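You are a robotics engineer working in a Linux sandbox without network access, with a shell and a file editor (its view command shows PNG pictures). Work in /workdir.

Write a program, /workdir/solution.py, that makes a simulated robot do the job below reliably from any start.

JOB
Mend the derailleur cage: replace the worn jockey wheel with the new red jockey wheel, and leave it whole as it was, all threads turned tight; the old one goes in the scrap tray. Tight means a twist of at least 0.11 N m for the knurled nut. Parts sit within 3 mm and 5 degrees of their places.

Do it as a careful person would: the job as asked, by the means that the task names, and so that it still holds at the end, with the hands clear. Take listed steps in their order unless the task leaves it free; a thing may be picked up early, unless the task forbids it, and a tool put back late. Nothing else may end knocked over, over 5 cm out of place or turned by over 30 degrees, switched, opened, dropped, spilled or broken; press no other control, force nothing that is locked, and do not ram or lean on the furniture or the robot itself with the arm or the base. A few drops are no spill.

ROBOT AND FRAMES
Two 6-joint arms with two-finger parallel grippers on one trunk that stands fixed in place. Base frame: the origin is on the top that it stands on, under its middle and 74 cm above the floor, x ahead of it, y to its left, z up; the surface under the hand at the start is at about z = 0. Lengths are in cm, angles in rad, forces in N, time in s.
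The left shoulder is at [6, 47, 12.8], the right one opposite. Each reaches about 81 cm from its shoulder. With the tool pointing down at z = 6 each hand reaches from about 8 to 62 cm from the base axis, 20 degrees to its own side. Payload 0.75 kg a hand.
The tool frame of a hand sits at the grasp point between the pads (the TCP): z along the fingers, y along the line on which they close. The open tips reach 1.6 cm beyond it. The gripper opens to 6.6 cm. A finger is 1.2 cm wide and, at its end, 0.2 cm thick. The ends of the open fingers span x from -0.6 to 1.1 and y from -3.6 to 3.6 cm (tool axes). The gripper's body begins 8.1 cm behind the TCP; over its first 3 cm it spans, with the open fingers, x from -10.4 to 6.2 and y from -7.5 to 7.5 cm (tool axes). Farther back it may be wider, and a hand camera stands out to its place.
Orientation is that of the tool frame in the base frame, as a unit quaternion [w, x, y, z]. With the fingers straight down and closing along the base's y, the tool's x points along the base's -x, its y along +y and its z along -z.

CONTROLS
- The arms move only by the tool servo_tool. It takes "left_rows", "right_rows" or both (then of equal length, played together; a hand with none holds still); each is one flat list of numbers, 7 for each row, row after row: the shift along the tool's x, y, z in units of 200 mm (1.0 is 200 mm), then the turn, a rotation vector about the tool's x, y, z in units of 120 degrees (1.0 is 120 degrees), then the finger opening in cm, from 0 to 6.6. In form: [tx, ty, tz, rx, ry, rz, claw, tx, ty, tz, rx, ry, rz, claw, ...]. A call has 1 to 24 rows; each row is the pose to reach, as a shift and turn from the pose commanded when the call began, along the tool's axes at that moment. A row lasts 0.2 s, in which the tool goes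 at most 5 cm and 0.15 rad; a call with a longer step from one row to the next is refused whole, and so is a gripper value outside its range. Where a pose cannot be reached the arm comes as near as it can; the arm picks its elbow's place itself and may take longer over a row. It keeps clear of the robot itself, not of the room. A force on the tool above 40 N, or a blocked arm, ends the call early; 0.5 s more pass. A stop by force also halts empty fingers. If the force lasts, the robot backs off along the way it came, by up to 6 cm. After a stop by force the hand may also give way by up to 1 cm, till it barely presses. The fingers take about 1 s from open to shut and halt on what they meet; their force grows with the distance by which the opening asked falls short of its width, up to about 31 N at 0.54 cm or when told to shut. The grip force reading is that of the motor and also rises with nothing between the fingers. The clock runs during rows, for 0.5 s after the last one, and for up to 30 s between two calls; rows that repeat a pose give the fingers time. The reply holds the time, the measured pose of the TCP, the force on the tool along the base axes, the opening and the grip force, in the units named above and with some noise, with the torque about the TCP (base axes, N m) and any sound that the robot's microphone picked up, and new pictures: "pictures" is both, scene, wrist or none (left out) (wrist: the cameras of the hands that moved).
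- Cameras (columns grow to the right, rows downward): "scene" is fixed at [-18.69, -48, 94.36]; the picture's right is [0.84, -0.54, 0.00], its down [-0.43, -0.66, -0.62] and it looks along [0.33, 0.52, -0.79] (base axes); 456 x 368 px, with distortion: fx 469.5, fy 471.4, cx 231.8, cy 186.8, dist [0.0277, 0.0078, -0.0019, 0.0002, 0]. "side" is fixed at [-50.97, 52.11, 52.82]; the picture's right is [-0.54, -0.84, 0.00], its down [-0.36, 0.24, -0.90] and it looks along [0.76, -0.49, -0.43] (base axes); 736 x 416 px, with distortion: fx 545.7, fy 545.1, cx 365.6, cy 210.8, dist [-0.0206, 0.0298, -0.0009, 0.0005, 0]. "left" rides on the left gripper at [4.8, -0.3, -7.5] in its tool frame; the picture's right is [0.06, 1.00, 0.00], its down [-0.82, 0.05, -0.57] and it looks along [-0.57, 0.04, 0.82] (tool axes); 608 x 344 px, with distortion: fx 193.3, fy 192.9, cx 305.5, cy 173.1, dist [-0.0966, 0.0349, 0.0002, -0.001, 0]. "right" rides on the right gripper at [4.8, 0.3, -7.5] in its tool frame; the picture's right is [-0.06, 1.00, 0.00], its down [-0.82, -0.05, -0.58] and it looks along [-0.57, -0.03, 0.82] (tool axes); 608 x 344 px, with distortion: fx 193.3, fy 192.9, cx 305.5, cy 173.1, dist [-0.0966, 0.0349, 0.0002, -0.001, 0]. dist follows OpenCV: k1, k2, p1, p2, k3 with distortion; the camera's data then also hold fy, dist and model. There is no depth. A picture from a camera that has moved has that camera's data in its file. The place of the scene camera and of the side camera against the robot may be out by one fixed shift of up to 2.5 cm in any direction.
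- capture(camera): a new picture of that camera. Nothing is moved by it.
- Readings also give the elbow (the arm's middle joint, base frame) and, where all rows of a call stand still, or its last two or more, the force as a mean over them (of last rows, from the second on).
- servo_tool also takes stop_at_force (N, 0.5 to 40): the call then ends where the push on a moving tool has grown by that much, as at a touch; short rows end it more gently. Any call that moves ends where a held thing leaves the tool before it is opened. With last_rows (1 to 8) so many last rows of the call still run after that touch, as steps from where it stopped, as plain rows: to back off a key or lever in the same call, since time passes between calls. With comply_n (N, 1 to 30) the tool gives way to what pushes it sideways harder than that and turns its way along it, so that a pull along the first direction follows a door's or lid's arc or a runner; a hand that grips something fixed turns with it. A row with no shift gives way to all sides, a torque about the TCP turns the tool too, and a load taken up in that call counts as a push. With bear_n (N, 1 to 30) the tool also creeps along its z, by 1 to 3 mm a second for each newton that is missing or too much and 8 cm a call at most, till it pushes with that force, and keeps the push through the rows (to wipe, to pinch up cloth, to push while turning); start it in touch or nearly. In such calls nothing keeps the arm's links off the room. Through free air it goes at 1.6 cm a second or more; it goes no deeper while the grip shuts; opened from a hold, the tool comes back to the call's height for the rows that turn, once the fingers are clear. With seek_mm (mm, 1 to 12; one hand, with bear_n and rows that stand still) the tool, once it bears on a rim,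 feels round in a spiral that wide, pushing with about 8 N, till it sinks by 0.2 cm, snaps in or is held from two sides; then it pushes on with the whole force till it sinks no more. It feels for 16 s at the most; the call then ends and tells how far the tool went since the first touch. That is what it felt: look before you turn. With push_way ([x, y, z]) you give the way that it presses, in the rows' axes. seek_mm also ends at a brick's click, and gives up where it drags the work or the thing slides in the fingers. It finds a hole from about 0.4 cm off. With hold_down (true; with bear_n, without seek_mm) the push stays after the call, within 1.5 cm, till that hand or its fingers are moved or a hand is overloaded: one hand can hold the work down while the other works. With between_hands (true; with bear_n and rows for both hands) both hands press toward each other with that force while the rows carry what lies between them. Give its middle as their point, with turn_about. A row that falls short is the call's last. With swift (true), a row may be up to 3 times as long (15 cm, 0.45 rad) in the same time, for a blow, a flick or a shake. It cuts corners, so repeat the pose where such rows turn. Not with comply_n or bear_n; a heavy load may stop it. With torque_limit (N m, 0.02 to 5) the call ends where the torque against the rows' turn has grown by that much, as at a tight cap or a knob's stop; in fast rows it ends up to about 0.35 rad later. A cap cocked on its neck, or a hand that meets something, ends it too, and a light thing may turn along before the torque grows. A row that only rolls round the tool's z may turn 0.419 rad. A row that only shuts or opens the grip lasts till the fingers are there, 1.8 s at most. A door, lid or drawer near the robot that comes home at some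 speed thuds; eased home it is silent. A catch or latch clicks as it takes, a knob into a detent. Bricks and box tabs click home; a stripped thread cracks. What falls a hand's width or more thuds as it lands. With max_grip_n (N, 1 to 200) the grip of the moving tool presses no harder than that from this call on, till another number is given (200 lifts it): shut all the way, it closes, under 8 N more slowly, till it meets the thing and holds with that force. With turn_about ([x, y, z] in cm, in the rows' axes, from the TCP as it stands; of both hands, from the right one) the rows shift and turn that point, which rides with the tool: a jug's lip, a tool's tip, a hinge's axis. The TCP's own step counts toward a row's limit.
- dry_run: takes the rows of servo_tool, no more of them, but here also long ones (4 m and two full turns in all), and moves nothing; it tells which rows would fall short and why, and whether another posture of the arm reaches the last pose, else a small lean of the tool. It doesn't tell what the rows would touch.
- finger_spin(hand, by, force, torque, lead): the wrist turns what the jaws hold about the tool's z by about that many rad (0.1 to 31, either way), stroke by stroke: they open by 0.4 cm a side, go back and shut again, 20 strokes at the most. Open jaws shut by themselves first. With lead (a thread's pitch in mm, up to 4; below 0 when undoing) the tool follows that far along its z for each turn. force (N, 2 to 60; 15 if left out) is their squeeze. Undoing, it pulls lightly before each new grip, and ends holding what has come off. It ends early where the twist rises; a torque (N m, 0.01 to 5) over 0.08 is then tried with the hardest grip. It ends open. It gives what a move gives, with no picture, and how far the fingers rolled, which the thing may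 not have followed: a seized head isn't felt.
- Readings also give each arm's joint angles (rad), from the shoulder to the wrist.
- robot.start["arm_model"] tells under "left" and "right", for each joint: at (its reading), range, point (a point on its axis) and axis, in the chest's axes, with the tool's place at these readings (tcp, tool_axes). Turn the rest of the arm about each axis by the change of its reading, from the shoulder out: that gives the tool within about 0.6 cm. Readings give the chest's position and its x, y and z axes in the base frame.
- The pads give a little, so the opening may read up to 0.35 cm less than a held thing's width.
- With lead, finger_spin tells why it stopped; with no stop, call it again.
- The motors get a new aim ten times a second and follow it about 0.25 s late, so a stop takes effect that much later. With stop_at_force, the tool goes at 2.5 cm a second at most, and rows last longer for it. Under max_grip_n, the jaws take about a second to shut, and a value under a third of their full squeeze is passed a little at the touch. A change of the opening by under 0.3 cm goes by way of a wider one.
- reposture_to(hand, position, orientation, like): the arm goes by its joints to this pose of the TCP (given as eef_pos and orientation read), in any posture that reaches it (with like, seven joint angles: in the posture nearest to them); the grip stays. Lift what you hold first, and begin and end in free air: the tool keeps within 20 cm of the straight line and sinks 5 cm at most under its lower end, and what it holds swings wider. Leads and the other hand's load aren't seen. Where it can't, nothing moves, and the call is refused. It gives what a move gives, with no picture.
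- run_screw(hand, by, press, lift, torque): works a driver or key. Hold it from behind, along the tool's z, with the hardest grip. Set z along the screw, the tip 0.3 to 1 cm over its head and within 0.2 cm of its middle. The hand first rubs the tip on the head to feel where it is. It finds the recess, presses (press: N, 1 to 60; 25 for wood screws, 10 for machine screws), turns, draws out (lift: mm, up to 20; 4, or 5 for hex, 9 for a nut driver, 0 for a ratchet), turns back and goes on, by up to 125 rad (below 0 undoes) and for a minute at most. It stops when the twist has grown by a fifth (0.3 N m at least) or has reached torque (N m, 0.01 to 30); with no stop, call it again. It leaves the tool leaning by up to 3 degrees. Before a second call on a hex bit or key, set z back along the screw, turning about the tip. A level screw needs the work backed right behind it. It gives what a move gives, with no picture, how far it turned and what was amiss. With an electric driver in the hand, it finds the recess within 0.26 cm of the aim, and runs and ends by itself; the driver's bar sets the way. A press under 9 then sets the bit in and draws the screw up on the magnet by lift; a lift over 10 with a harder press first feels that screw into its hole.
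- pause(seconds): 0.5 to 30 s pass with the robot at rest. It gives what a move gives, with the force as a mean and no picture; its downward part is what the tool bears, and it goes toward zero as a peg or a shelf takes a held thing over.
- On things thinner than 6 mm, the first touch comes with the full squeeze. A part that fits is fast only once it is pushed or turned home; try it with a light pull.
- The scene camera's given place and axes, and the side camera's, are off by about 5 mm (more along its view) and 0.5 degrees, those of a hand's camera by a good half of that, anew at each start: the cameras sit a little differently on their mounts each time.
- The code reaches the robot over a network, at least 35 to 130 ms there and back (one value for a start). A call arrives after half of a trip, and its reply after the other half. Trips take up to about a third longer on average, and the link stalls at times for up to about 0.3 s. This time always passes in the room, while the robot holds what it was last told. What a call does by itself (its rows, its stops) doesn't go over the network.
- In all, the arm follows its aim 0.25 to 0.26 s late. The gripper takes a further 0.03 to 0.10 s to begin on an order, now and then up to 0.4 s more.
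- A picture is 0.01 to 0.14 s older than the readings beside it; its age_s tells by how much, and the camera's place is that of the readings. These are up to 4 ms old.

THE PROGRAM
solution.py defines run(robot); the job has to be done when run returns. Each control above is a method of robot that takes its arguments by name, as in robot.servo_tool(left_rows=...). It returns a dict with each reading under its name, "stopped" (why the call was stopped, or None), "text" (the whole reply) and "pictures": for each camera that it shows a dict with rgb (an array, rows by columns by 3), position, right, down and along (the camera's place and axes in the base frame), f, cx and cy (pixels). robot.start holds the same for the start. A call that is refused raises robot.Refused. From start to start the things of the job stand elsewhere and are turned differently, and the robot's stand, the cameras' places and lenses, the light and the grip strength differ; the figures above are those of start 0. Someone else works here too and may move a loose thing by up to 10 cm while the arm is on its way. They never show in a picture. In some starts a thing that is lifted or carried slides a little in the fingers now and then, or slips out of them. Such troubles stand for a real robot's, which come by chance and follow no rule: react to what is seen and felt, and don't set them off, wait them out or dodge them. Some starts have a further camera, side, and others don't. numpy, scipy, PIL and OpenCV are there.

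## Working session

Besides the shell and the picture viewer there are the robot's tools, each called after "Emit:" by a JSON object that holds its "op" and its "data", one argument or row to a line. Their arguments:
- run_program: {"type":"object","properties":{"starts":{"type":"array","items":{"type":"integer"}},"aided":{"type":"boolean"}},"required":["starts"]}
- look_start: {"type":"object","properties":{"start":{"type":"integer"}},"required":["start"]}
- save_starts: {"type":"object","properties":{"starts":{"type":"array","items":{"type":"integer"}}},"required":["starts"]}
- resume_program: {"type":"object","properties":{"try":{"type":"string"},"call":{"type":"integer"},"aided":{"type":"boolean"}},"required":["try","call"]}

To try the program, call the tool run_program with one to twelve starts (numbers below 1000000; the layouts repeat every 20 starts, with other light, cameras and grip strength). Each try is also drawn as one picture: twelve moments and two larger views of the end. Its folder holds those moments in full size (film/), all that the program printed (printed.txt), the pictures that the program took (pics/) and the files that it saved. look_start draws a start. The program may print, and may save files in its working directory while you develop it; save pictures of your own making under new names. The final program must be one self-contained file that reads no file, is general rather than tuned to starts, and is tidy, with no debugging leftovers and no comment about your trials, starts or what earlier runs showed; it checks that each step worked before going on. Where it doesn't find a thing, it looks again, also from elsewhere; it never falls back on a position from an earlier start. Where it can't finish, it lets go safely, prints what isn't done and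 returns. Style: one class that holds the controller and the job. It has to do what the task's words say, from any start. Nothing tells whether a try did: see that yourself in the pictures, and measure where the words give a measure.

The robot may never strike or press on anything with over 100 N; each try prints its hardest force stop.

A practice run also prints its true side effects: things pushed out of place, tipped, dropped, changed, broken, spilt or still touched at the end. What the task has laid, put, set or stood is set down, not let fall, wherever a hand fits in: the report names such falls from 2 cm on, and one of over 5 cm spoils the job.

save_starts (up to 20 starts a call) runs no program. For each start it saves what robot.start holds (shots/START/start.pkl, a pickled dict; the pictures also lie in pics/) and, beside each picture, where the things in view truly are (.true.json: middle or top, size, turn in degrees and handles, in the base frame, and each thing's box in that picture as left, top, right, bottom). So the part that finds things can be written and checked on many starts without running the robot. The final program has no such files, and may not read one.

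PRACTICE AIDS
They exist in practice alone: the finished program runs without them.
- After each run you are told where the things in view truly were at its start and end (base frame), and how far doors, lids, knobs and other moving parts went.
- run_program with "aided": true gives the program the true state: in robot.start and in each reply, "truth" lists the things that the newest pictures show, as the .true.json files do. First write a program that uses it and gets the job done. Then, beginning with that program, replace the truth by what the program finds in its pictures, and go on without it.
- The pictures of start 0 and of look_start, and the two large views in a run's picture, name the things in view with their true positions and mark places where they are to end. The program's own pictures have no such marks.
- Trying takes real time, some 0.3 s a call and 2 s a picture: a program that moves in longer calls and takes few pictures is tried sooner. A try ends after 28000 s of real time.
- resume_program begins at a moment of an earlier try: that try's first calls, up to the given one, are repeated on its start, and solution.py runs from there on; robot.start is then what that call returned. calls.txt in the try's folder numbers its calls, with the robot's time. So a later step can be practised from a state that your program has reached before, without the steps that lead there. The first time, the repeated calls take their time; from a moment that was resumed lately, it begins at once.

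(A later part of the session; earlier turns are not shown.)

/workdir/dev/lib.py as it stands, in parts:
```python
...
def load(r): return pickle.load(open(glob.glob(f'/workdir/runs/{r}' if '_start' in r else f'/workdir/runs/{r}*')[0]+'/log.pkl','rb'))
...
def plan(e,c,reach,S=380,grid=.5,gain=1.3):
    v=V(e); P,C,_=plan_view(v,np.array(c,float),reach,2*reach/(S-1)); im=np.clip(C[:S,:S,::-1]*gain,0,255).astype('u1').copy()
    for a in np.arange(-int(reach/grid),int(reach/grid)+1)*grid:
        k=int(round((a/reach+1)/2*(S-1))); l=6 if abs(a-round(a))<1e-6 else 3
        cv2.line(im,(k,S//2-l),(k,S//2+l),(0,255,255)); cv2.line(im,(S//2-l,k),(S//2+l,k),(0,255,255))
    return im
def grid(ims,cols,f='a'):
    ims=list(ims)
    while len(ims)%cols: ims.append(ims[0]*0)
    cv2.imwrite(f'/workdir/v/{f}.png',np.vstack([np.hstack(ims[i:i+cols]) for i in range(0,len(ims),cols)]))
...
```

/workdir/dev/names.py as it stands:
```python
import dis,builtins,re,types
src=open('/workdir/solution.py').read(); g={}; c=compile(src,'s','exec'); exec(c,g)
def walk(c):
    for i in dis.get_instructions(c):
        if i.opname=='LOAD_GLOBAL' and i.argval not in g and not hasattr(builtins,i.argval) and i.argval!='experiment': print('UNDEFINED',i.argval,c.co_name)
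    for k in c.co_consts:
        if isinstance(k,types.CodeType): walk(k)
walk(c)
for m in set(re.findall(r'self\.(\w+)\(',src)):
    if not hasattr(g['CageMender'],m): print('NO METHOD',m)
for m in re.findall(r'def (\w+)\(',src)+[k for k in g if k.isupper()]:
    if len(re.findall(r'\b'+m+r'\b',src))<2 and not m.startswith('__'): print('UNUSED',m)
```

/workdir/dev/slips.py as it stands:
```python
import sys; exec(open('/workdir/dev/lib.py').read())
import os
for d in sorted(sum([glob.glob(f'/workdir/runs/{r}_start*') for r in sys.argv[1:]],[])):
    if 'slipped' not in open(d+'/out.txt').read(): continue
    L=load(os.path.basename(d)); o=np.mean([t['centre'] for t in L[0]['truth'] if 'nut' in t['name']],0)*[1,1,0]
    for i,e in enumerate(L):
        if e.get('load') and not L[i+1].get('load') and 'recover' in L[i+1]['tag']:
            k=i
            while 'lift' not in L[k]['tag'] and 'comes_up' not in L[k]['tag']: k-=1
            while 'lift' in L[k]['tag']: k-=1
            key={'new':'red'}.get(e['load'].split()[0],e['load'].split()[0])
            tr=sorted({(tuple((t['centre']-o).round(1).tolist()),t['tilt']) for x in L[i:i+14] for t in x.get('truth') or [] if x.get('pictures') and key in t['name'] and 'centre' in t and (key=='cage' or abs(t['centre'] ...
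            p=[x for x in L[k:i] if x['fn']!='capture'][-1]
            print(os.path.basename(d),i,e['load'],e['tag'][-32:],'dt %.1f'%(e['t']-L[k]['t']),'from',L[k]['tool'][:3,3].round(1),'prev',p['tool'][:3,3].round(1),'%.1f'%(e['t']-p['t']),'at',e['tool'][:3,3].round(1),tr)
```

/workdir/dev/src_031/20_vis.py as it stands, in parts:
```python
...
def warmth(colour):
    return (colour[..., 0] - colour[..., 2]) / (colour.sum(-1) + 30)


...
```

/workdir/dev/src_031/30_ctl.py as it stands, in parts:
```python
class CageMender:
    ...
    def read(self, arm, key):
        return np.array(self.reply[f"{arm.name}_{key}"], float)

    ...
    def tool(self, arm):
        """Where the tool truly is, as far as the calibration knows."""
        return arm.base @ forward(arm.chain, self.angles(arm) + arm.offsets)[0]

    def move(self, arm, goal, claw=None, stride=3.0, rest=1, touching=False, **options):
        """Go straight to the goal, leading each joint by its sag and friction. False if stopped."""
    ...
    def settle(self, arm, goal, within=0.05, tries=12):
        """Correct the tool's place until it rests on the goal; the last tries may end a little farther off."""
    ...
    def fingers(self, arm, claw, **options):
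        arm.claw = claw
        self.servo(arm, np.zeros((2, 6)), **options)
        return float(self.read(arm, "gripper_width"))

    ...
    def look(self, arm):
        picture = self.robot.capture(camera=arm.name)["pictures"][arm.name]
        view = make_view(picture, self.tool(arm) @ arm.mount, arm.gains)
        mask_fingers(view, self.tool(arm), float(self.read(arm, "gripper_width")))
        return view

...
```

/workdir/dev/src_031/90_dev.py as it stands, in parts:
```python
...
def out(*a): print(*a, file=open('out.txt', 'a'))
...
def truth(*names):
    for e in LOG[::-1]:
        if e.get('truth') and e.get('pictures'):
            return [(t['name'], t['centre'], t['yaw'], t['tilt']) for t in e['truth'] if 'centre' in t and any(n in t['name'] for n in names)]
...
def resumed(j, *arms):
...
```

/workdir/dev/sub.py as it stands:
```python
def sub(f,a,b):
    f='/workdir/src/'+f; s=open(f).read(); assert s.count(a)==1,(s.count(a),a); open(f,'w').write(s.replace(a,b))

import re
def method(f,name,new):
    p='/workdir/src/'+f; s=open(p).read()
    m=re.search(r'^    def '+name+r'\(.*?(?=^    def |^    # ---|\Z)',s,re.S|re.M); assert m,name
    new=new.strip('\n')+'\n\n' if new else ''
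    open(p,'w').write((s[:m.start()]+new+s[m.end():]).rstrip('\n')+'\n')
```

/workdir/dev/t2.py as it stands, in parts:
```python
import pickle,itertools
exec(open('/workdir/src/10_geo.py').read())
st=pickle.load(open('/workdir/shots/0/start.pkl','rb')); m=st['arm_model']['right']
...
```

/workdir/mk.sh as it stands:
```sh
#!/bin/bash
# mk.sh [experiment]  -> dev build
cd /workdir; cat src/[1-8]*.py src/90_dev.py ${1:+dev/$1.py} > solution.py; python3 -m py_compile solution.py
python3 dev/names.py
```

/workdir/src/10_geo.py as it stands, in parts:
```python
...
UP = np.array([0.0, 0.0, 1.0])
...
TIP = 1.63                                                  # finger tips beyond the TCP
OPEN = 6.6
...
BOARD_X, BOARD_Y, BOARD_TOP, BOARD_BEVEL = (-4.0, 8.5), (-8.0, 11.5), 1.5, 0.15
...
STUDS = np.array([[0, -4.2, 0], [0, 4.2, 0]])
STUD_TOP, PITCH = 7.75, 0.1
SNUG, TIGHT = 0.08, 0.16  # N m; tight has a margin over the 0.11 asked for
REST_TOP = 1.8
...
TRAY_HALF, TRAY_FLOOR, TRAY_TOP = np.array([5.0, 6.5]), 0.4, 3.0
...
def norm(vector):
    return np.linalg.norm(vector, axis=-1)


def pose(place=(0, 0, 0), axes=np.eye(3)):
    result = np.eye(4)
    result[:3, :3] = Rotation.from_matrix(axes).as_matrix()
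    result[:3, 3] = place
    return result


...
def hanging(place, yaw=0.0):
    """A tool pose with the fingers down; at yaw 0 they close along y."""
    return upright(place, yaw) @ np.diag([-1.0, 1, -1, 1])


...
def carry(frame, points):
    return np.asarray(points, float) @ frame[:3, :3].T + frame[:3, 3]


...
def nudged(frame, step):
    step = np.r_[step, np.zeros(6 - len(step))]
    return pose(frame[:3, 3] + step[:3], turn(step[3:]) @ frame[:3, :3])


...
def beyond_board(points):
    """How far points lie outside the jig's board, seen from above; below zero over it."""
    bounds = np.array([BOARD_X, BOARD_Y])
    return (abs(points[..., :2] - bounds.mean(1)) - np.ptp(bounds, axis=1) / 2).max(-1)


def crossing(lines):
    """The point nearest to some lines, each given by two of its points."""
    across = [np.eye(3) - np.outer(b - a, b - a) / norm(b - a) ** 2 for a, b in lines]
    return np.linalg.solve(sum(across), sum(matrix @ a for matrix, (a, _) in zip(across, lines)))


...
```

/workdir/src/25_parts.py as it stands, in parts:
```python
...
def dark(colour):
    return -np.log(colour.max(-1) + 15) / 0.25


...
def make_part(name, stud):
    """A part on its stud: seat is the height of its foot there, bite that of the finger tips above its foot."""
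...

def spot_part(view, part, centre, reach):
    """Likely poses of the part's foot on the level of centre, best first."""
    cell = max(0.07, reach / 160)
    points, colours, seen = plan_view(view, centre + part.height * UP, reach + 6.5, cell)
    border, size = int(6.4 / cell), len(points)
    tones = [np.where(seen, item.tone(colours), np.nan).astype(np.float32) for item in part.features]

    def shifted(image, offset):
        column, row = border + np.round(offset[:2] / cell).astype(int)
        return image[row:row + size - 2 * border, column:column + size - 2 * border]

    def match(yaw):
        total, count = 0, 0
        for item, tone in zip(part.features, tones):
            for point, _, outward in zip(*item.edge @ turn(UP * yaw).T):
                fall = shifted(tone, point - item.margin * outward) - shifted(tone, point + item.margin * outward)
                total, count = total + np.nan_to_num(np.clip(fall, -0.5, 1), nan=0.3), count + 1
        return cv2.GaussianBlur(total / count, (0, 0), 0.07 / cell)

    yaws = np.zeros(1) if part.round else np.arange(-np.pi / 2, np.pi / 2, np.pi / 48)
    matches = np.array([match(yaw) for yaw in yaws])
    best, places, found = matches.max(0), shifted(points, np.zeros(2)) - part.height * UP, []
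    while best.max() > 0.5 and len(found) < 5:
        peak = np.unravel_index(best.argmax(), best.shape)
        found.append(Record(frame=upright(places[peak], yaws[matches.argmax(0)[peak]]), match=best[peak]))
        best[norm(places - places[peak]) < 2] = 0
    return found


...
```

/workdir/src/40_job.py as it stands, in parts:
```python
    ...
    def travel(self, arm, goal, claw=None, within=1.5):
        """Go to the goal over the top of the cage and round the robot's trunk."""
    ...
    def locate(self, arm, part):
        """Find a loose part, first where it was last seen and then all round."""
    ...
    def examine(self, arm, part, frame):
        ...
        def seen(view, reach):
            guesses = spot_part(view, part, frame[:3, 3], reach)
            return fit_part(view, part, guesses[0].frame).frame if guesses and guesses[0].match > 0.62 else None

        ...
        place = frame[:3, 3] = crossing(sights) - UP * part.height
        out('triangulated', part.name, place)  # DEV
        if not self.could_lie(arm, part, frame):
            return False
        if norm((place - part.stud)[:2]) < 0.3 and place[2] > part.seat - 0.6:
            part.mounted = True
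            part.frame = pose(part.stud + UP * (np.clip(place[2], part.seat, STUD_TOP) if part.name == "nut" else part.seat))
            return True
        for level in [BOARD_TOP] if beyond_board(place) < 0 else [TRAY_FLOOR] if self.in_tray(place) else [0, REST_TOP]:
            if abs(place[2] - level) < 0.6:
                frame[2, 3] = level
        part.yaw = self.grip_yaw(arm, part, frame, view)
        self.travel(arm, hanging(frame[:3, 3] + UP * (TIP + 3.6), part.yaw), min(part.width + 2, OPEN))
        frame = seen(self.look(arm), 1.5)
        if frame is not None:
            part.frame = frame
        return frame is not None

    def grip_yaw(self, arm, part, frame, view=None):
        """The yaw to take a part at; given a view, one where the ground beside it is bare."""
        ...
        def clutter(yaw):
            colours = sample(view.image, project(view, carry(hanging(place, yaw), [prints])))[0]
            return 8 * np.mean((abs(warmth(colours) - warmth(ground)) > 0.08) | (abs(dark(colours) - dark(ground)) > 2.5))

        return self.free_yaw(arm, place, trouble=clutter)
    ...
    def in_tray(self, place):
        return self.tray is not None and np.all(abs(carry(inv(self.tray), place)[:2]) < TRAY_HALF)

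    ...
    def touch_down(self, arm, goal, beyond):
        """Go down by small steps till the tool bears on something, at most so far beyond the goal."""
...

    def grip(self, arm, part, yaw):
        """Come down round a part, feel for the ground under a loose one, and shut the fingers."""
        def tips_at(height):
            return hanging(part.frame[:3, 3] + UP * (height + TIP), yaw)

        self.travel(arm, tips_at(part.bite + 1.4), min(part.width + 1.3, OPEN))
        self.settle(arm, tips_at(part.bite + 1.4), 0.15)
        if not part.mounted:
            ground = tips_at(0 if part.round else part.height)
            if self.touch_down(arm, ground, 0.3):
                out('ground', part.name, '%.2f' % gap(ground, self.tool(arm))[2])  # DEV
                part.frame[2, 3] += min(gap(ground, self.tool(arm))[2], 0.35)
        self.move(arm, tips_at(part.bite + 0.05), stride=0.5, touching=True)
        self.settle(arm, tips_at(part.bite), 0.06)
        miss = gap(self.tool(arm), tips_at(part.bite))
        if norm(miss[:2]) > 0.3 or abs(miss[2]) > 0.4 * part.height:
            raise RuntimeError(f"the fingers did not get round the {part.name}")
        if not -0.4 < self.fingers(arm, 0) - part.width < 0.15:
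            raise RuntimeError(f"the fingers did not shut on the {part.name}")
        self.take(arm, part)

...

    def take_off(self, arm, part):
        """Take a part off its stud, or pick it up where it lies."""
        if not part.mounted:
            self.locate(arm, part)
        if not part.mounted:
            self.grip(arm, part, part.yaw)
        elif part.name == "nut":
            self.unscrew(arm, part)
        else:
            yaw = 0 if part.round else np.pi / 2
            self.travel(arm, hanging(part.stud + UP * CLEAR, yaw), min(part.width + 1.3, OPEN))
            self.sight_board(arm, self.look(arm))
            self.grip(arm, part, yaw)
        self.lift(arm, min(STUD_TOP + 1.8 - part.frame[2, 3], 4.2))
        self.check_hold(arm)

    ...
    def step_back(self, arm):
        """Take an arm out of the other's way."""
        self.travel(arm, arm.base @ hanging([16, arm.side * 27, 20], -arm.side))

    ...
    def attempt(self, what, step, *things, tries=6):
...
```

View /workdir/v/a.png

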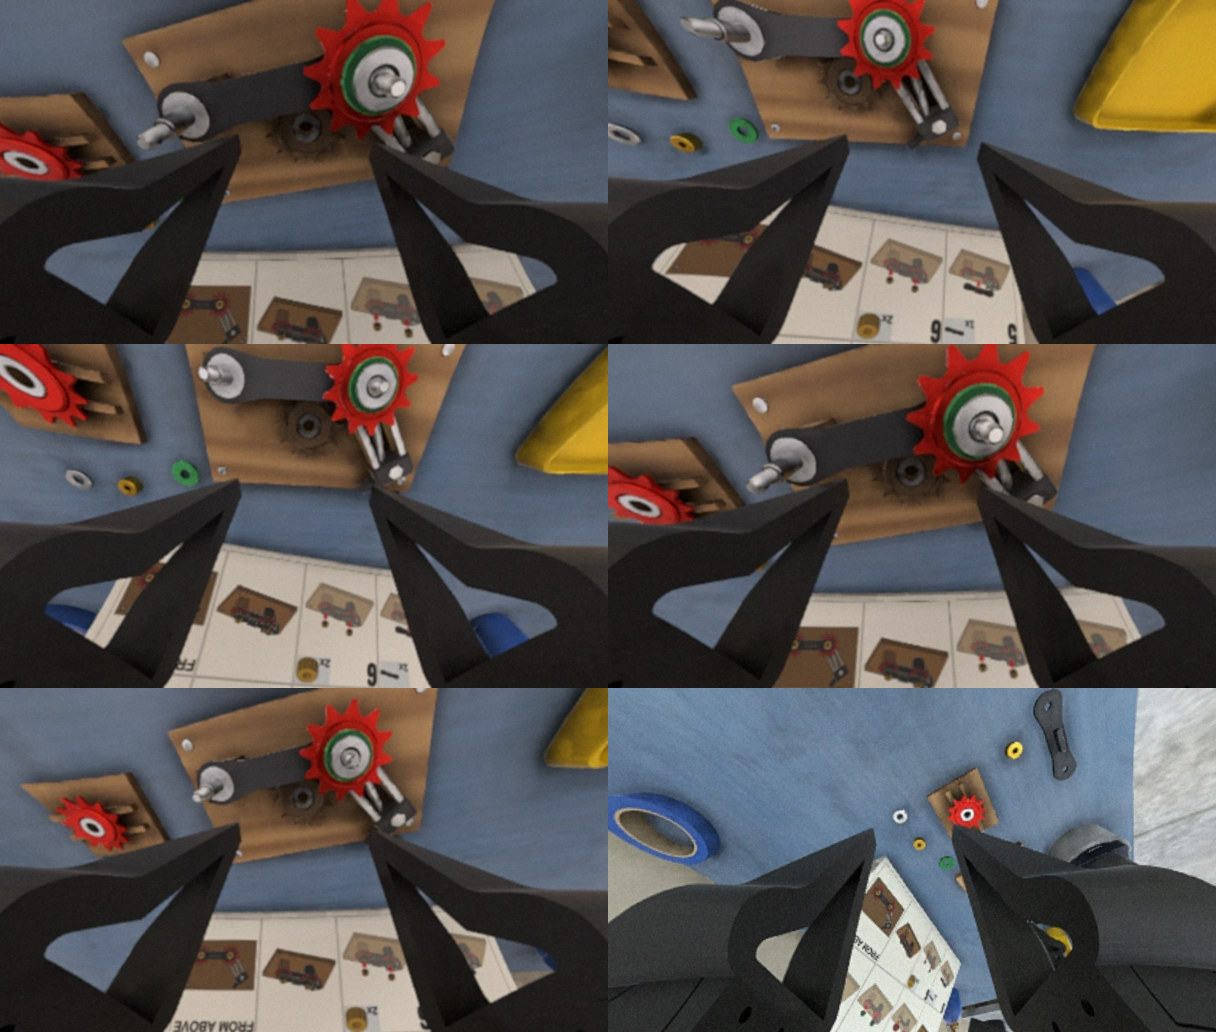

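```bash
cd /workdir && cat > dev/moved.py <<'E'
import sys,os; exec(open('/workdir/dev/lib.py').read())
import re
for d in sorted(sum([glob.glob(f'/workdir/runs/{r}_start*') for r in sys.argv[1:]],[])):
    T=open(d+'/out.txt').read().split('\n'); L=load(os.path.basename(d)); o=np.mean([t['centre'] for t in L[0]['truth'] if 'nut' in t['name']],0)*[1,1,0] if L[0].get('truth') else np.array([12,0,0])
    f=lambda l:np.array(re.search(r'\[(.*?)\]',l)[1].split(),float)
    print(os.path.basename(d),'park',[(l.split('[')[0].split()[-1],*f(l)[:2].round().astype(int).tolist(),int(float(l.split()[-1]))) for l in T if l.startswith('park')])
    print('      found',[(l.split('[')[0].split()[-1],*(f(l)+o)[:2].round().astype(int).tolist()) for l in T if l.startswith('triang')])
E
python3 dev/moved.py 046; python3 dev/slips.py 01? 02? | cut -c1-220
```

```text
046_start17 park [('nut', 4, -22, 102), ('nut', 22, -17, 65), ('plate', -1, -20, 6), ('cover', 21, -23, 19), ('cover', 21, -23, 20), ('seal', 20, -11, 1)]
      found [('wheel', 13, -18), ('wheel', 17, -1), ('wheel', 15, 1), ('wheel', 15, 1), ('wheel', 15, 1), ('wheel', 15, 1), ('wheel', 15, 1), ('wheel', 15, 1), ('wheel', 15, 1), ('wheel', 15, 1), ('wheel', 15, 1), ('wheel', 15, 1), ('wheel', 13, -18), ('seal', 20, -11), ('cover', 21, -23), ('plate', -1, -20), ('nut', 4, -22), ('nut', 22, -18)]
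046_start18 park [('nut', 14, -17, 211), ('nut', 9, -20, 150), ('plate', 4, -21, 15), ('cover', 20, -16, 58), ('seal', 14, -22, 37)]
      found [('wheel', 22, -26), ('wheel', 22, -26), ('seal', 14, -22), ('cover', 19, -16), ('plate', 4, -20), ('nut', 14, -17), ('nut', 9, -20)]
046_start19 park [('nut', 19, -21, 86), ('nut', 19, -12, 45), ('plate', 1, -20, 1), ('cover', 16, -24, 2), ('seal', 23, -17, 2)]
      found [('wheel', 11, -19), ('wheel', 11, -19), ('seal', 23, -18), ('seal', 26, -12), ('cover', 17, -24), ('plate', 1, -20), ('nut', 19, -21), ('nut', 19, -12)]
046_start423 park [('nut', 18, -13, 113), ('nut', 20, -24, 95), ('plate', 3, -21, 14), ('cover', 22, -17, 29), ('seal', -3, -22, 13), ('seal', -3, -22, 14)]
      found [('wheel', 11, -20), ('wheel', 11, -20), ('seal', -3, -22), ('cover', 21, -17), ('plate', 2, -20), ('nut', 17, -13), ('nut', 19, -24)]
046_start524 park [('nut', 14, -17, 196), ('nut', 19, -20, 146), ('plate', 3, -20, 17), ('cover', 19, -13, 59), ('seal', 19, -24, 46)]
      found [('wheel', 12, -27), ('wheel', 12, -27), ('seal', 20, -25), ('cover', 19, -13), ('plate', 4, -20), ('nut', 15, -17), ('nut', 19, -20)]
046_start625 park [('nut', 15, -22, 144), ('nut', 19, -18, 98), ('plate', 20, -26, 16), ('cover', 14, -17, 27), ('seal', 10, -25, 27)]
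      found [('wheel', 6, -18), ('wheel', 6, -18), ('seal', 10, -25), ('cover', 14, -17), ('plate', 20, -26), ('nut', 15, -22), ('nut', 19, -18)]
046_start726 park [('nut', 14, -17, 183), ('nut', 19, -20, 121), ('plate', 24, -19, 1), ('cover', 10, -21, 48), ('cover', 10, -21, 51), ('seal', 19, -13, 23)]
      found [('wheel', 2, -16), ('wheel', 2, -16), ('seal', 18, -13), ('cover', 10, -21), ('plate', 23, -20), ('nut', 14, -17), ('nut', 18, -20)]
046_start827 park [('nut', 3, -22, 59), ('nut', 8, -22, 21), ('plate', -3, -24, 2), ('cover', 14, -17, 4), ('seal', 25, -22, 1)]
      found [('wheel', 16, -24), ('wheel', 16, -24), ('seal', 24, -22), ('cover', 13, -17), ('plate', -3, -24), ('nut', 2, -22), ('nut', 7, -21)]
013_start3 137 nut mpt/put_aside/take_off/lift/move dt 3.0 from [-0.1 -4.3  9.8] prev [-0.  -4.2 10.2] 1.5 at [ 0.  -4.1 11.3] []
013_start5 261 nut mpt/put_aside/take_off/lift/move dt 3.1 from [-0.1  4.2  9.7] prev [-0.1  4.2 10.1] 1.5 at [-0.   4.3 11.2] [((5.8, -4.1, 2.0), 0)]
025_start5 449 worn wheel ray/survey/look_down/travel/move dt 7.0 from [-0.  -4.1  6.8] prev [-0.  -4.1 11.7] 2.1 at [ 0.1 10.6 14.7] [((2.8, 14.4, 0.4), 0)]
026_start16 352 nut t/put_aside/set_down/travel/move dt 11.7 from [-0.   4.4 10.4] prev [ 5.7  0.2 11.5] 2.0 at [5.7 0.1 7.6] [((5.7, 0.0, 2.0), 0), ((5.8, -4.1, 2.0), 0)]
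026_start8 481 worn wheel ray/survey/look_down/travel/move dt 7.9 from [-0.1 -4.2  6.8] prev [-0.1 -4.2 11.3] 2.9 at [ 0.1 24.5 17.6] [((-1.6, 24.5, 0.8), 0)]
```

```bash
cd /workdir && sed -n '551,560p' runs/046_start17/calls.txt | cut -c1-120; cat > dev/x19.py <<'E'

def experiment(j):
    j.step_back(j.left) if 0 else None
    resumed(j, j.left, j.right)
    a = j.right
    for place, yaw, lean in (([8, -3, 9], np.pi, [0, .35, 0]), ([8, 3, 9], np.pi, [0, .35, 0]), ([2, -12, 8], np.pi / 2, [.45, 0, 0]), ([7, -8, 7], 2.4, [.25, .25, 0])):
        j.travel(a, hanging([*place[:2], 13], yaw))
        j.move(a, nudged(hanging(place, yaw), np.r_[0, 0, 0, lean]), stop_at_force=15, rest=2)
        j.look(a); out(truth('wheel'))
        j.move(a, hanging([*place[:2], 13], yaw))
E
./mk.sh x19
```

```text
551 782.2 s servo_tool
552 785.1 s servo_tool
553 785.2 s capture
554 785.4 s capture
555 788.3 s servo_tool
556 789.6 s servo_tool
557 790.8 s servo_tool
558 792.3 s servo_tool
559 793.5 s servo_tool
560 793.7 s capture
```

Emit:
{"op": "resume_program", "data": {
  "try": "046_start17",
  "call": 556,
  "aided": true
}}

```text
start 17: the program ran to its end; ended at 873 s after 54 calls; force stops 0; side effects: none; picture: runs/047_start17/film.png
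truly, at the start (base frame, cm): red jockey wheel middle [12.0, 4.2, 5.4], turned -90.0 degrees; bearing seal middle [12.0, 4.2, 6.0], turned -90.0 degrees; red jockey wheel middle [13.2, -18.4, 2.2], turned -94.0 degrees; bearing seal middle [12.0, -4.2, 6.0], turned -90.0 degrees; cage plate middle [12.0, 0.0, 7.3], turned -90.0 degrees; knurled nut middle [12.0, 4.2, 7.7], turned -90.0 degrees; knurled nut middle [12.0, -4.2, 7.7], turned -90.0 degrees; worn jockey wheel middle [12.0, -4.2, 5.4], turned -90.0 degrees; scrap tray top [12.0, 28.0, 0.4], turned -90.0 degrees; leaflet middle [40.9, 0.3, 13.3], turned -100.0 degrees; wheel rest middle [13.2, -18.4, 0.9], turned -94.0 degrees; oil can middle [49.8, 43.1, 9.3], turned -104.0 degrees; scrap tray middle [12.0, 28.0, 1.5], turned -90.0 degrees
truly, at the end (base frame, cm): red jockey wheel middle [12.0, 4.2, 5.4], turned -90.0 degrees; bearing seal middle [12.0, 4.2, 6.0], turned -90.0 degrees; dust cover middle [12.0, 4.2, 6.4], turned -90.0 degrees; red jockey wheel middle [13.2, -18.4, 2.2], turned -94.0 degrees; bearing seal middle [20.3, -11.2, 0.2], turned -15.0 degrees; dust cover middle [21.5, -22.9, 0.2], turned -30.0 degrees; cage plate middle [-0.9, -19.6, 0.7], turned -89.0 degrees; knurled nut middle [21.8, -17.5, 0.6], turned -135.0 degrees; knurled nut middle [4.3, -21.8, 0.6], turned -131.0 degrees; worn jockey wheel middle [14.9, 1.0, 1.8], turned 168.0 degrees; scrap tray top [12.0, 28.0, 0.4], turned -90.0 degrees; wheel rest middle [13.2, -18.4, 0.9], turned -94.0 degrees; scrap tray middle [12.0, 28.0, 1.5], turned -90.0 degrees; leaflet middle [40.9, 0.3, 13.3], turned -100.0 degrees; oil can middle [49.8, 43.1, 9.3], turned -104.0 degrees
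calls 55 pics 20 cpu 4
```

```bash
cd /workdir; python3 - <<'E'
exec(open('dev/lib.py').read())
L=load('047_start17')
ids=[i for i in range(len(L)) if L[i].get('pictures')][-4:]
for i in ids: print(i,L[i]['tool'][:3,3],L[i]['tool'][:3,2])
ims=[cv2.resize(L[i]['pictures'][L[i]['hand']]['rgb'][:260,100:508,::-1],None,fx=1.5,fy=1.5,interpolation=cv2.INTER_CUBIC) for i in ids]
grid(ims,2)
M=load('046_start17'); grid([plan(M[544],[3,4,z],8,420,1) for z in (1.5,3,4.5)],3,'b')
E
```

```text
38 [ 8.03 -3.13  8.83] [-0.34 -0.   -0.94]
43 [8.13 3.11 8.92] [-0.34 -0.   -0.94]
48 [  1.86 -11.93   8.38] [ 0.    0.44 -0.9 ]
53 [ 7.05 -7.87  7.08] [-0.25  0.24 -0.94]
```

View /workdir/v/a.png

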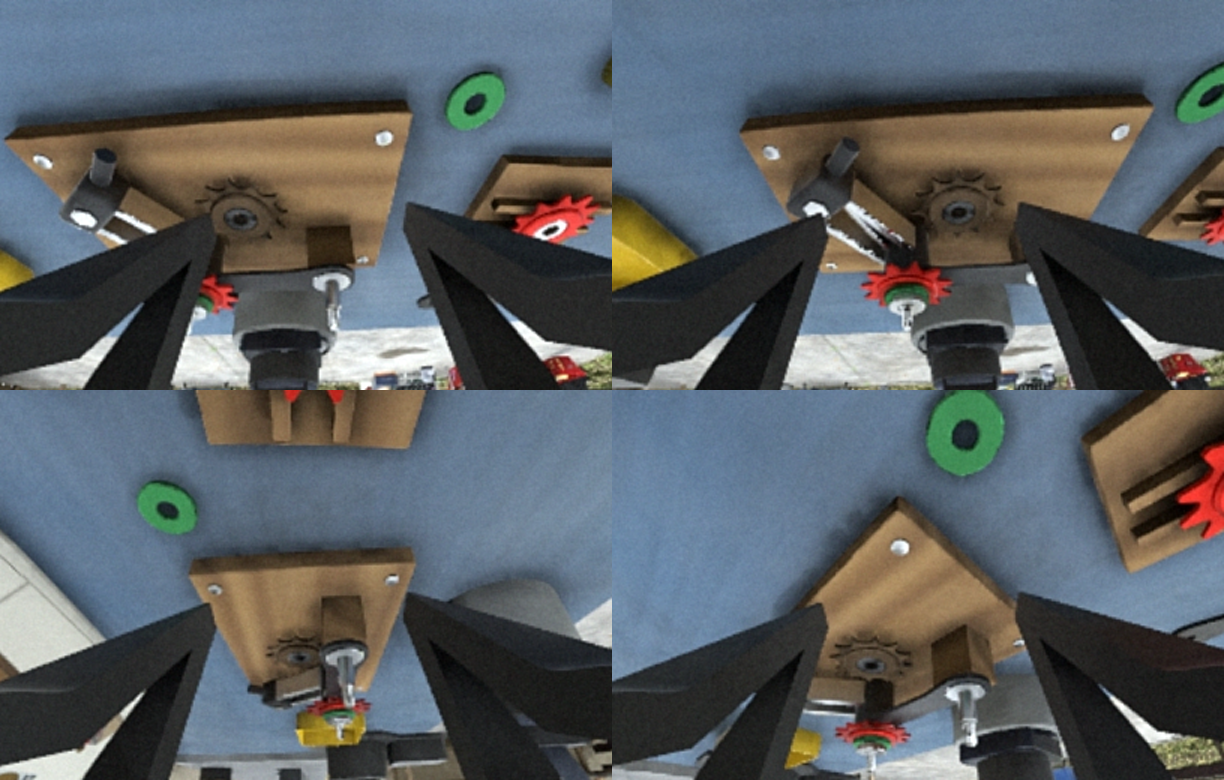

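View /workdir/v/b.png

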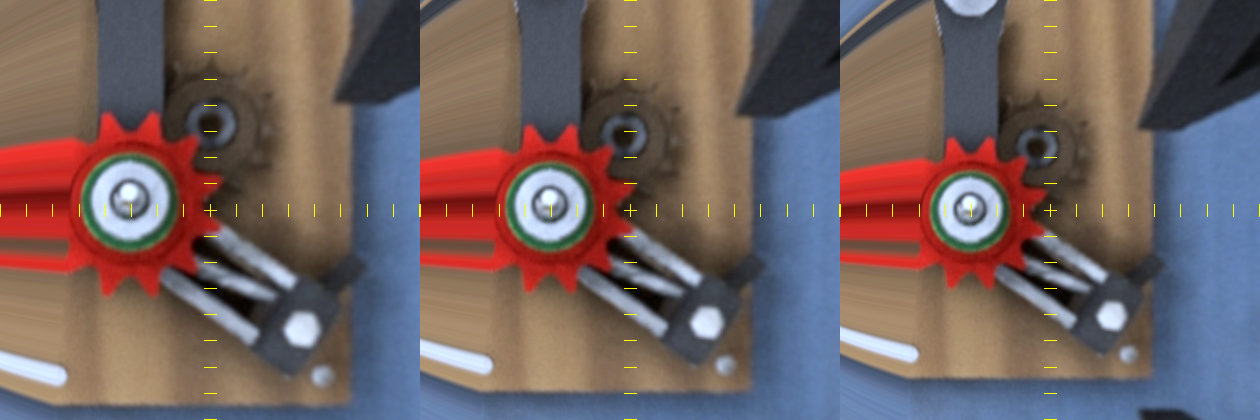

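```bash
cd /workdir && python3 - <<'E'
exec(open('dev/sub.py').read())
sub('10_geo.py','STUD_TOP, PITCH','''# The derailleur as seen from above: x, y and radius of discs that cover it.
DERAILLEUR = np.array([[0, -4.2, 2.7], [0, 0, 1.3], [0, 4.2, 2.7], [3.2, 6.2, 1.4], [5.8, 8.0, 1.6]])
STUD_TOP, PITCH''')
sub('10_geo.py','def crossing','''def beyond_derailleur(points):
    return (norm(points[..., None, :2] - DERAILLEUR[:, :2]) - DERAILLEUR[:, 2]).min(-1)


def crossing''')
sub('25_parts.py','def spot_part','''def hemmed_in(part, place, yaw):
    """How far the derailleur juts into the room that upright fingers need to take a part lying below it."""
    prints = [[x, side * (part.width / 2 + y), 0] for x in (-1.8, 0, 1.8) for y in (0.5, 2.4) for side in (-1, 1)]
    room = min(beyond_derailleur(carry(hanging(place, yaw), prints)).min(), beyond_derailleur(place) - part.width / 2)
    return max(-room, 0) if place[2] < BOARD_TOP + 2 else 0


def spot_part''')
sub('40_job.py','''        part.yaw = self.grip_yaw(arm, part, frame, view)
        self.travel(arm, hanging(frame[:3, 3] + UP * (TIP + 3.6), part.yaw), min(part.width + 2, OPEN))
        frame = seen(self.look(arm), 1.5)
''','''        part.yaw = self.grip_yaw(arm, part, frame, view)
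        if not hemmed_in(part, place, part.yaw):
            self.travel(arm, hanging(frame[:3, 3] + UP * (TIP + 3.6), part.yaw), min(part.width + 2, OPEN))
            frame = seen(self.look(arm), 1.5)
''')
sub('40_job.py','''            return 8 * np.mean((abs(warmth(colours) - warmth(ground)) > 0.08) | (abs(dark(colours) - dark(ground)) > 2.5))
''','''            odd = (abs(warmth(colours) - warmth(ground)) > 0.08) | (abs(dark(colours) - dark(ground)) > 2.5)
            return 8 * odd.mean() + 20 * hemmed_in(part, place, yaw)
''')
sub('40_job.py','''    def grip(self, arm, part, yaw):''','''    def draw_out(self, arm, part):
        """Draw a fallen part away from the derailleur with the shut fingers, which lean out as far as need be."""
        x, y, z = top = part.frame[:3, 3] + UP * part.height
        end = np.array([x, BOARD_Y[1] + 4, z] if y > STUDS[1, 1] else [BOARD_X[1] - 2.2, min(y, -2), z])
        way = (end - top) / norm(end - top)
        rim, yaw = way * (part.width / 2 - 0.8), -arm.side * np.pi / 2
        if (top + rim)[0] < 1 and abs(y) < 6:
            raise RuntimeError(f"the {part.name} lies out of reach behind the cage")
        lean = np.clip((2.4 - beyond_derailleur(top + rim)) / 3.5, 0, 0.55) * np.cross(UP, way)
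        start = nudged(hanging(top + rim, yaw), np.r_[0, 0, 0, lean]) @ pose(-TIP * UP)
        self.travel(arm, start @ pose(-6 * UP), 0)
        if not self.move(arm, nudged(start, UP * 0.6), stride=0.5, stop_at_force=14):
            raise RuntimeError(f"the fingers did not get to the {part.name}")
        self.settle(arm, nudged(start, UP * 0.6), 0.15)
        self.touch_down(arm, start, 0.6)
        self.look(arm); out('touched', truth('wheel', 'nut'))  # DEV
        self.move(arm, hanging(end + rim + UP * TIP, yaw), stride=0.3, touching=True, bear_n=4)
        self.move(arm, nudged(self.tool(arm), UP * 3), stride=0.5)

    def grip(self, arm, part, yaw):''')
sub('40_job.py','''            self.locate(arm, part)
        if not part.mounted:
            self.grip(arm, part, part.yaw)''','''            self.bring_in_reach(arm, part)
        if not part.mounted:
            self.grip(arm, part, part.yaw)''')
sub('40_job.py','''    def take_off(self''','''    def bring_in_reach(self, arm, part):
        for _ in range(3):
            self.locate(arm, part)
            if not hemmed_in(part, part.frame[:3, 3], part.yaw) > 0.1:
                return
            self.draw_out(arm, part)
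        raise RuntimeError(f"the {part.name} does not come out from under the derailleur")

    def take_off(self''')
sub('40_job.py','''        self.move(arm, nudged(self.tool(arm), UP * 3), stride=0.5)

    def grip(''','''        self.move(arm, nudged(self.tool(arm), UP * 3), stride=0.5)
        part.frame[:2, 3] = end[:2]

    def grip(''')
E
cat > dev/x20.py <<'E'

def experiment(j):
    resumed(j, j.left, j.right)
    w = make_part('worn wheel', STUDS[0]); w.mounted = False; w.frame = pose([2.5, 0, 0]); j.parts = [w]
    j.attempt('scrap', j.scrap, w, tries=2)
E
./mk.sh x20
```

```text
(no output)
```

Emit:
{"op": "resume_program", "data": {
  "try": "046_start17",
  "call": 556,
  "aided": true
}}

```text
start 17: the program ran to its end; ended at 936 s after 102 calls; force stops 0; side effects: none; picture: runs/048_start17/film.png
truly, at the start (base frame, cm): red jockey wheel middle [12.0, 4.2, 5.4], turned -90.0 degrees; bearing seal middle [12.0, 4.2, 6.0], turned -90.0 degrees; red jockey wheel middle [13.2, -18.4, 2.2], turned -94.0 degrees; bearing seal middle [12.0, -4.2, 6.0], turned -90.0 degrees; cage plate middle [12.0, 0.0, 7.3], turned -90.0 degrees; knurled nut middle [12.0, 4.2, 7.7], turned -90.0 degrees; knurled nut middle [12.0, -4.2, 7.7], turned -90.0 degrees; worn jockey wheel middle [12.0, -4.2, 5.4], turned -90.0 degrees; scrap tray top [12.0, 28.0, 0.4], turned -90.0 degrees; leaflet middle [40.9, 0.3, 13.3], turned -100.0 degrees; wheel rest middle [13.2, -18.4, 0.9], turned -94.0 degrees; oil can middle [49.8, 43.1, 9.3], turned -104.0 degrees; scrap tray middle [12.0, 28.0, 1.5], turned -90.0 degrees
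truly, at the end (base frame, cm): red jockey wheel middle [12.0, 4.2, 5.4], turned -90.0 degrees; bearing seal middle [12.0, 4.2, 6.0], turned -90.0 degrees; dust cover middle [12.0, 4.2, 6.4], turned -90.0 degrees; red jockey wheel middle [13.2, -18.4, 2.2], turned -94.0 degrees; bearing seal middle [20.3, -11.2, 0.2], turned -15.0 degrees; dust cover middle [21.5, -22.9, 0.2], turned -30.0 degrees; cage plate middle [-0.9, -19.6, 0.7], turned -89.0 degrees; knurled nut middle [21.8, -17.5, 0.6], turned -135.0 degrees; knurled nut middle [4.3, -21.8, 0.6], turned -131.0 degrees; worn jockey wheel middle [12.1, 28.2, 0.8], turned 167.0 degrees; scrap tray top [12.0, 28.0, 0.4], turned -90.0 degrees; scrap tray middle [12.0, 28.0, 1.5], turned -90.0 degrees; wheel rest middle [13.2, -18.4, 0.9], turned -94.0 degrees; leaflet middle [40.9, 0.3, 13.3], turned -100.0 degrees; oil can middle [49.8, 43.1, 9.3], turned -104.0 degrees; masking tape middle [52.2, -43.0, 1.3], turned -76.0 degrees
calls 103 pics 29 cpu 6
```

```bash
cd /workdir && grep -E "draw_out|triang|touched|MISHAP|lies|hold" runs/048_start17/out.txt | cut -c1-260 | head -40
```

```text
triangulated worn wheel [2.87 0.96 1.64]
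triangulated worn wheel [2.77 1.03 2.06]
54 _off/bring_in_reach/draw_out/travel/move l 861.1 [ 4.12 -0.32 11.55] tilt [ 0.1 -0.1] yaw -90 F [ 0.1  0.6 -0.5] Mz 0.07 w 0.0 g 17.8 
55 _off/bring_in_reach/draw_out/travel/move l 862.6 [ 4.17 -0.25 10.04] tilt [0.  0.1] yaw -90 F [-0.3 -0.4  1.5] Mz 0.04 w 0.0 g 17.8 
56 ap/take_off/bring_in_reach/draw_out/move l 865.9 [ 4.2  -0.16  4.49] tilt [ 0.  -0.1] yaw -90 F [-0.3  0.2  0.9] Mz -0.05 w 0.0 g 17.0 {'stop_at_force': 14}
57 /bring_in_reach/draw_out/touch_down/move l 867.0 [ 4.23 -0.08  4.17] tilt [-0.   0.2] yaw -90 F [ 0.   2.2 -0.1] Mz -0.03 w 0.0 g 17.8 
58 /bring_in_reach/draw_out/touch_down/move l 868.3 [ 4.22 -0.2   4.02] tilt [-0.  0.] yaw -90 F [-0.1  2.2  0.5] Mz -0.04 w 0.0 g 17.1 
59 /bring_in_reach/draw_out/touch_down/move l 869.4 [ 4.23 -0.21  3.93] tilt [-0.  0.] yaw -90 F [-0.1  1.5  0.7] Mz 0.04 w 0.0 g 17.5 
60 /bring_in_reach/draw_out/touch_down/move l 870.5 [ 4.26 -0.26  3.88] tilt [ 0.  -0.1] yaw -90 F [0.  1.9 5.4] Mz -0.06 w 0.0 g 17.0 
61 PIC ap/take_off/bring_in_reach/draw_out/look
touched [('red jockey wheel', [12.0, 4.2, 5.4], -90.0, 0), ('red jockey wheel', [13.2, -18.4, 2.2], -94.0, 0), ('knurled nut', [21.8, -17.5, 0.6], -135.0, 0), ('knurled nut', [4.3, -21.8, 0.6], -131.0, 0), ('worn jockey wheel', [14.9, 0.9, 1.8], 168.0, 180), (
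62 ap/take_off/bring_in_reach/draw_out/move l 874.8 [ 7.42 -3.4   3.86] tilt [-0.1 -0.4] yaw -90 F [-2.5  5.3  5.2] Mz 0.06 w 0.0 g 17.3 {'bear_n': 4}
63 ap/take_off/bring_in_reach/draw_out/move l 877.0 [ 7.47 -3.15  5.84] tilt [-0.1  0.3] yaw -90 F [-0.2 -0.3 -1.3] Mz 0.02 w 0.0 g 18.2 
triangulated worn wheel [ 6.04 -2.11  0.63]
82 PIC attempt/scrap/take_off/check_hold/look
hold worn wheel [ 0.1 -0.   0.  -0.  -0.   0. ] 35 0.97 0.97 ('true', array([ 0.34,  0.  , -0.4 ]), 179)
lies worn wheel [(0.99, array([-0.15, -0.08,  0.  ]))]
```

```bash
cd /workdir && python3 - <<'E'
exec(open('dev/sub.py').read())
sub('40_job.py','''        for level in [BOARD_TOP] if beyond_board(place) < 0 else [TRAY_FLOOR] if self.in_tray(place) else [0, REST_TOP]:
            if abs(place[2] - level) < 0.6:
                frame[2, 3] = level
''','''        levels = [BOARD_TOP] if beyond_board(place) < 0 else [TRAY_FLOOR] if self.in_tray(place) else [0, REST_TOP]
        frame[2, 3] = next((level for level in levels if place[2] < level + 0.8), place[2])
''')
E
cat > dev/x21.py <<'E'

def experiment(j):
    resumed(j, j.right)
    w = make_part('nut', STUDS[0]); w.mounted = False; w.frame = pose([5, -4, 0]); j.parts = [w]
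    j.attempt('nut', j.put_aside, w, tries=2)
E
./mk.sh x21; grep -n MISHAP -B1 runs/031_start17/out.txt | head -4 | cut -c1-150; for s in 18 19 423; do grep -A12 -m1 "MISHAP screw" runs/031_start$s/out.txt | grep -o "^[0-9]* PIC\|'knurled nut', \[[^]]*\]" | head -4 | tr '\n' ' '; echo; done
```

```text
195-194 attempt/put_aside/set_down/travel/move r 278.1 [ 5.77 -3.99  8.45] tilt [0.  0.2] yaw 0 F [-0.1 -1.7 -0.3] Mz -0.02 w 0.61 g 0.0 {'stop_at_for
196:MISHAP take the nut off the nut slipped out of the fingers
--
232-226 side/take_off/locate/examine/travel/move r 318.0 [ 2.51 -4.28  7.75] tilt [0.2 0. ] yaw -30 F [ 0.7 -1.2  3.6] Mz -0.01 w 3.86 g 0.0 {'stop_at
914 PIC 'knurled nut', [10.1, -0.1, 2.0] 'knurled nut', [12.0, -4.2, 7.6] 916 PIC 
868 PIC 'knurled nut', [17.8, 0.1, 2.0] 'knurled nut', [13.3, -0.2, 2.0] 869 PIC 
822 PIC 'knurled nut', [17.8, 0.1, 2.0] 'knurled nut', [14.9, -2.8, 2.0] 824 PIC 
```

Emit:
{"op": "resume_program", "data": {
  "try": "031_start17",
  "call": 199,
  "aided": true
}}

```text
start 17: the program ran to its end; ended at 431 s after 101 calls; force stops 0; side effects: none; picture: runs/049_start17/film.png
truly, at the start (base frame, cm): red jockey wheel middle [12.0, 4.2, 5.4], turned -90.0 degrees; bearing seal middle [12.0, 4.2, 6.0], turned -90.0 degrees; red jockey wheel middle [13.2, -18.4, 2.2], turned -94.0 degrees; bearing seal middle [12.0, -4.2, 6.0], turned -90.0 degrees; cage plate middle [12.0, 0.0, 7.3], turned -90.0 degrees; knurled nut middle [12.0, 4.2, 7.7], turned -90.0 degrees; knurled nut middle [12.0, -4.2, 7.7], turned -90.0 degrees; worn jockey wheel middle [12.0, -4.2, 5.4], turned -90.0 degrees; scrap tray top [12.0, 28.0, 0.4], turned -90.0 degrees; leaflet middle [40.9, 0.3, 13.3], turned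 -100.0 degrees; wheel rest middle [13.2, -18.4, 0.9], turned -94.0 degrees; oil can middle [49.8, 43.1, 9.3], turned -104.0 degrees; scrap tray middle [12.0, 28.0, 1.5], turned -90.0 degrees
truly, at the end (base frame, cm): 
calls 102 pics 22 cpu 4
```

```bash
cd /workdir && grep -E "draw_out|triang|touched|MISHAP|lies|hold" runs/049_start17/out.txt | cut -c1-260 | head -40
```

```text
triangulated nut [ 2.72 -3.83  1.44]
26 _off/bring_in_reach/draw_out/travel/move r 319.3 [ 6.86 -3.62 11.41] tilt [-29.9  -0. ] yaw 90 F [-3.7 -4.4 -0.5] Mz -0.06 w 0.0 g 17.3 
27 _off/bring_in_reach/draw_out/travel/move r 321.4 [ 6.96 -3.65  9.2 ] tilt [-29.8   0. ] yaw 90 F [0.3 0.2 1.3] Mz -0.02 w 0.0 g 17.5 {'stop_at_force': 18}
28 de/take_off/bring_in_reach/draw_out/move r 324.9 [ 3.7  -3.82  4.2 ] tilt [-29.9  -0.2] yaw 90 F [-0.6  0.5  0.7] Mz 0.0 w 0.0 g 17.7 {'stop_at_force': 14}
29 _off/bring_in_reach/draw_out/settle/move r 326.0 [ 3.63 -3.95  4.17] tilt [-30.2  -0.5] yaw 90 F [ 1.4  3.  -1.1] Mz 0.07 w 0.0 g 17.5 
30 _off/bring_in_reach/draw_out/settle/move r 327.0 [ 3.67 -3.82  4.5 ] tilt [-30.    0.1] yaw 90 F [ 1.2  1.5 -1. ] Mz 0.04 w 0.0 g 17.7 
31 /bring_in_reach/draw_out/touch_down/move r 328.1 [ 3.74 -3.76  4.49] tilt [-29.8   0.3] yaw 90 F [-0.9 -1.9  0.2] Mz -0.04 w 0.0 g 17.6 
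32 /bring_in_reach/draw_out/touch_down/move r 329.6 [ 3.74 -3.76  4.16] tilt [-29.9   0.2] yaw 90 F [-1.6 -1.6 -0.1] Mz -0.03 w 0.0 g 17.1 
33 /bring_in_reach/draw_out/touch_down/move r 330.8 [ 3.72 -3.88  4.06] tilt [-30.   -0.1] yaw 90 F [-0.5 -0.2  0.9] Mz -0.05 w 0.0 g 17.1 
34 /bring_in_reach/draw_out/touch_down/move r 332.1 [ 3.72 -3.88  4.05] tilt [-30.   -0.1] yaw 90 F [ 1.3 -0.3  4.2] Mz 0.03 w 0.0 g 17.2 
35 PIC de/take_off/bring_in_reach/draw_out/look
touched [('red jockey wheel', [12.0, 4.2, 5.4], -90.0, 0), ('red jockey wheel', [13.2, -18.4, 2.2], -94.0, 0), ('knurled nut', [12.0, 4.2, 7.7], -90.0, 0), ('knurled nut', [14.7, -3.8, 2.0], 126.0, 0), ('worn jockey wheel', [12.0, -4.2, 5.4], -90.0, 0), ('whee
36 de/take_off/bring_in_reach/draw_out/move r 335.2 [ 5.61 -3.75  3.13] tilt [-0.5  0.2] yaw 90 F [-0.8  0.9  7. ] Mz -0.01 w 0.0 g 17.4 {'bear_n': 4}
37 de/take_off/bring_in_reach/draw_out/move r 337.5 [ 5.52 -3.85  4.36] tilt [-0.6  0.2] yaw 90 F [ 0.  -0.3 -1.3] Mz 0.0 w 0.0 g 17.8 
triangulated nut [ 4.06 -4.03  1.77]
51 _off/bring_in_reach/draw_out/travel/move r 357.6 [ 6.33 -3.83 11.35] tilt [-14.3   0.5] yaw 90 F [-2.9 -4.1 -0.2] Mz -0.06 w 0.0 g 17.5 
52 _off/bring_in_reach/draw_out/travel/move r 358.8 [ 6.35 -3.83  9.95] tilt [-14.3   0.2] yaw 90 F [0.5 0.5 0.9] Mz 0.01 w 0.0 g 17.0 
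53 de/take_off/bring_in_reach/draw_out/move r 362.1 [ 4.74 -3.99  4.94] tilt [-14.5   0.2] yaw 90 F [1.7 0.9 7.3] Mz -0.04 w 0.0 g 17.5 {'stop_at_force': 14}
54 _off/bring_in_reach/draw_out/settle/move r 363.1 [ 4.71 -3.94  4.92] tilt [-14.4   0.3] yaw 90 F [ 1.2 -0.6 10.8] Mz 0.01 w 0.0 g 17.8 
55 _off/bring_in_reach/draw_out/settle/move r 364.2 [ 4.69 -3.9   4.9 ] tilt [-14.3   0.5] yaw 90 F [ 1.7  1.  11.9] Mz 0.07 w 0.0 g 18.0 
56 /bring_in_reach/draw_out/touch_down/move r 365.3 [ 4.65 -3.91  4.9 ] tilt [-14.3   0.6] yaw 90 F [ 2.4 -0.2 15.2] Mz 0.03 w 0.0 g 17.5 
57 PIC de/take_off/bring_in_reach/draw_out/look
touched [('red jockey wheel', [12.0, 4.2, 5.4], -90.0, 0), ('red jockey wheel', [13.2, -18.4, 2.2], -94.0, 0), ('knurled nut', [12.0, 4.2, 7.7], -90.0, 0), ('knurled nut', [16.0, -3.7, 2.3], 88.0, 91), ('worn jockey wheel', [12.0, -4.2, 5.4], -90.0, 0), ('whee
58 de/take_off/bring_in_reach/draw_out/move r 367.7 [ 6.05 -4.29  3.95] tilt [-0.3 -0.9] yaw 91 F [ 1.   1.7 -0.1] Mz 0.02 w 0.0 g 17.6 {'bear_n': 4}
59 de/take_off/bring_in_reach/draw_out/move r 370.0 [ 5.88 -4.82  5.99] tilt [-0.8 -2.6] yaw 91 F [ 0.1 -1.7 -1.7] Mz 0.05 w 0.0 g 18.1 
triangulated nut [ 4.66 -3.95  1.48]
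89 PIC tempt/put_aside/take_off/check_hold/look
hold nut [-0.01 -0.04  0.   -0.   -0.   -0.  ] 23 0.92 0.92 ('true', array([-0.11,  0.04,  0.03]), 179)
```

```bash
cd /workdir && python3 - <<'E'
exec(open('dev/sub.py').read())
method('40_job.py','draw_out','''
    def draw_out(self, arm, part):
        """Slide a fallen part away from the derailleur: a small one pinched, a large one under the shut fingers."""
        x, y, z = place = part.frame[:3, 3]
        end = np.array([x, BOARD_Y[1] + 4, z] if y > STUDS[1, 1] else [BOARD_X[1] - 2.4, min(y, -2), z])
        way = (end - place) / norm(end - place)
        if part.round and part.width < 3:
            touch, claw, yaw = 0, part.width + 1.3, np.arctan2(-way[1], -way[0])
        else:
            touch, claw, yaw = way * (part.width / 2 - 0.8) + UP * part.height, 0, -arm.side * np.pi / 2
        if (place + touch)[0] < 1 and abs(y) < 6:
            raise RuntimeError(f"the {part.name} lies out of reach behind the cage")
        lean = np.clip((2.4 - beyond_derailleur(place + touch)) / 3.5, 0, 0.5) * np.cross(UP, way)
        start = nudged(hanging(place + touch, yaw), np.r_[0, 0, 0, lean]) @ pose(-TIP * UP)
        self.travel(arm, start @ pose(-7 * UP), claw)
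        if not self.move(arm, start @ pose(-0.8 * UP), stride=0.5, stop_at_force=14):
            raise RuntimeError(f"the fingers did not get to the {part.name}")
        self.touch_down(arm, nudged(start, UP * 0.3), 0.9)
        self.fingers(arm, 0)
        self.look(arm); out('touched', truth('wheel', 'nut'))  # DEV
        self.move(arm, nudged(self.tool(arm), end - place), stride=0.3, touching=True, bear_n=1 if claw else 4)
        self.fingers(arm, claw)
        self.move(arm, nudged(self.tool(arm), UP * 3), stride=0.5)
        part.frame[:3, 3] = end
''')
E
./mk.sh x21
```

```text
(no output)
```

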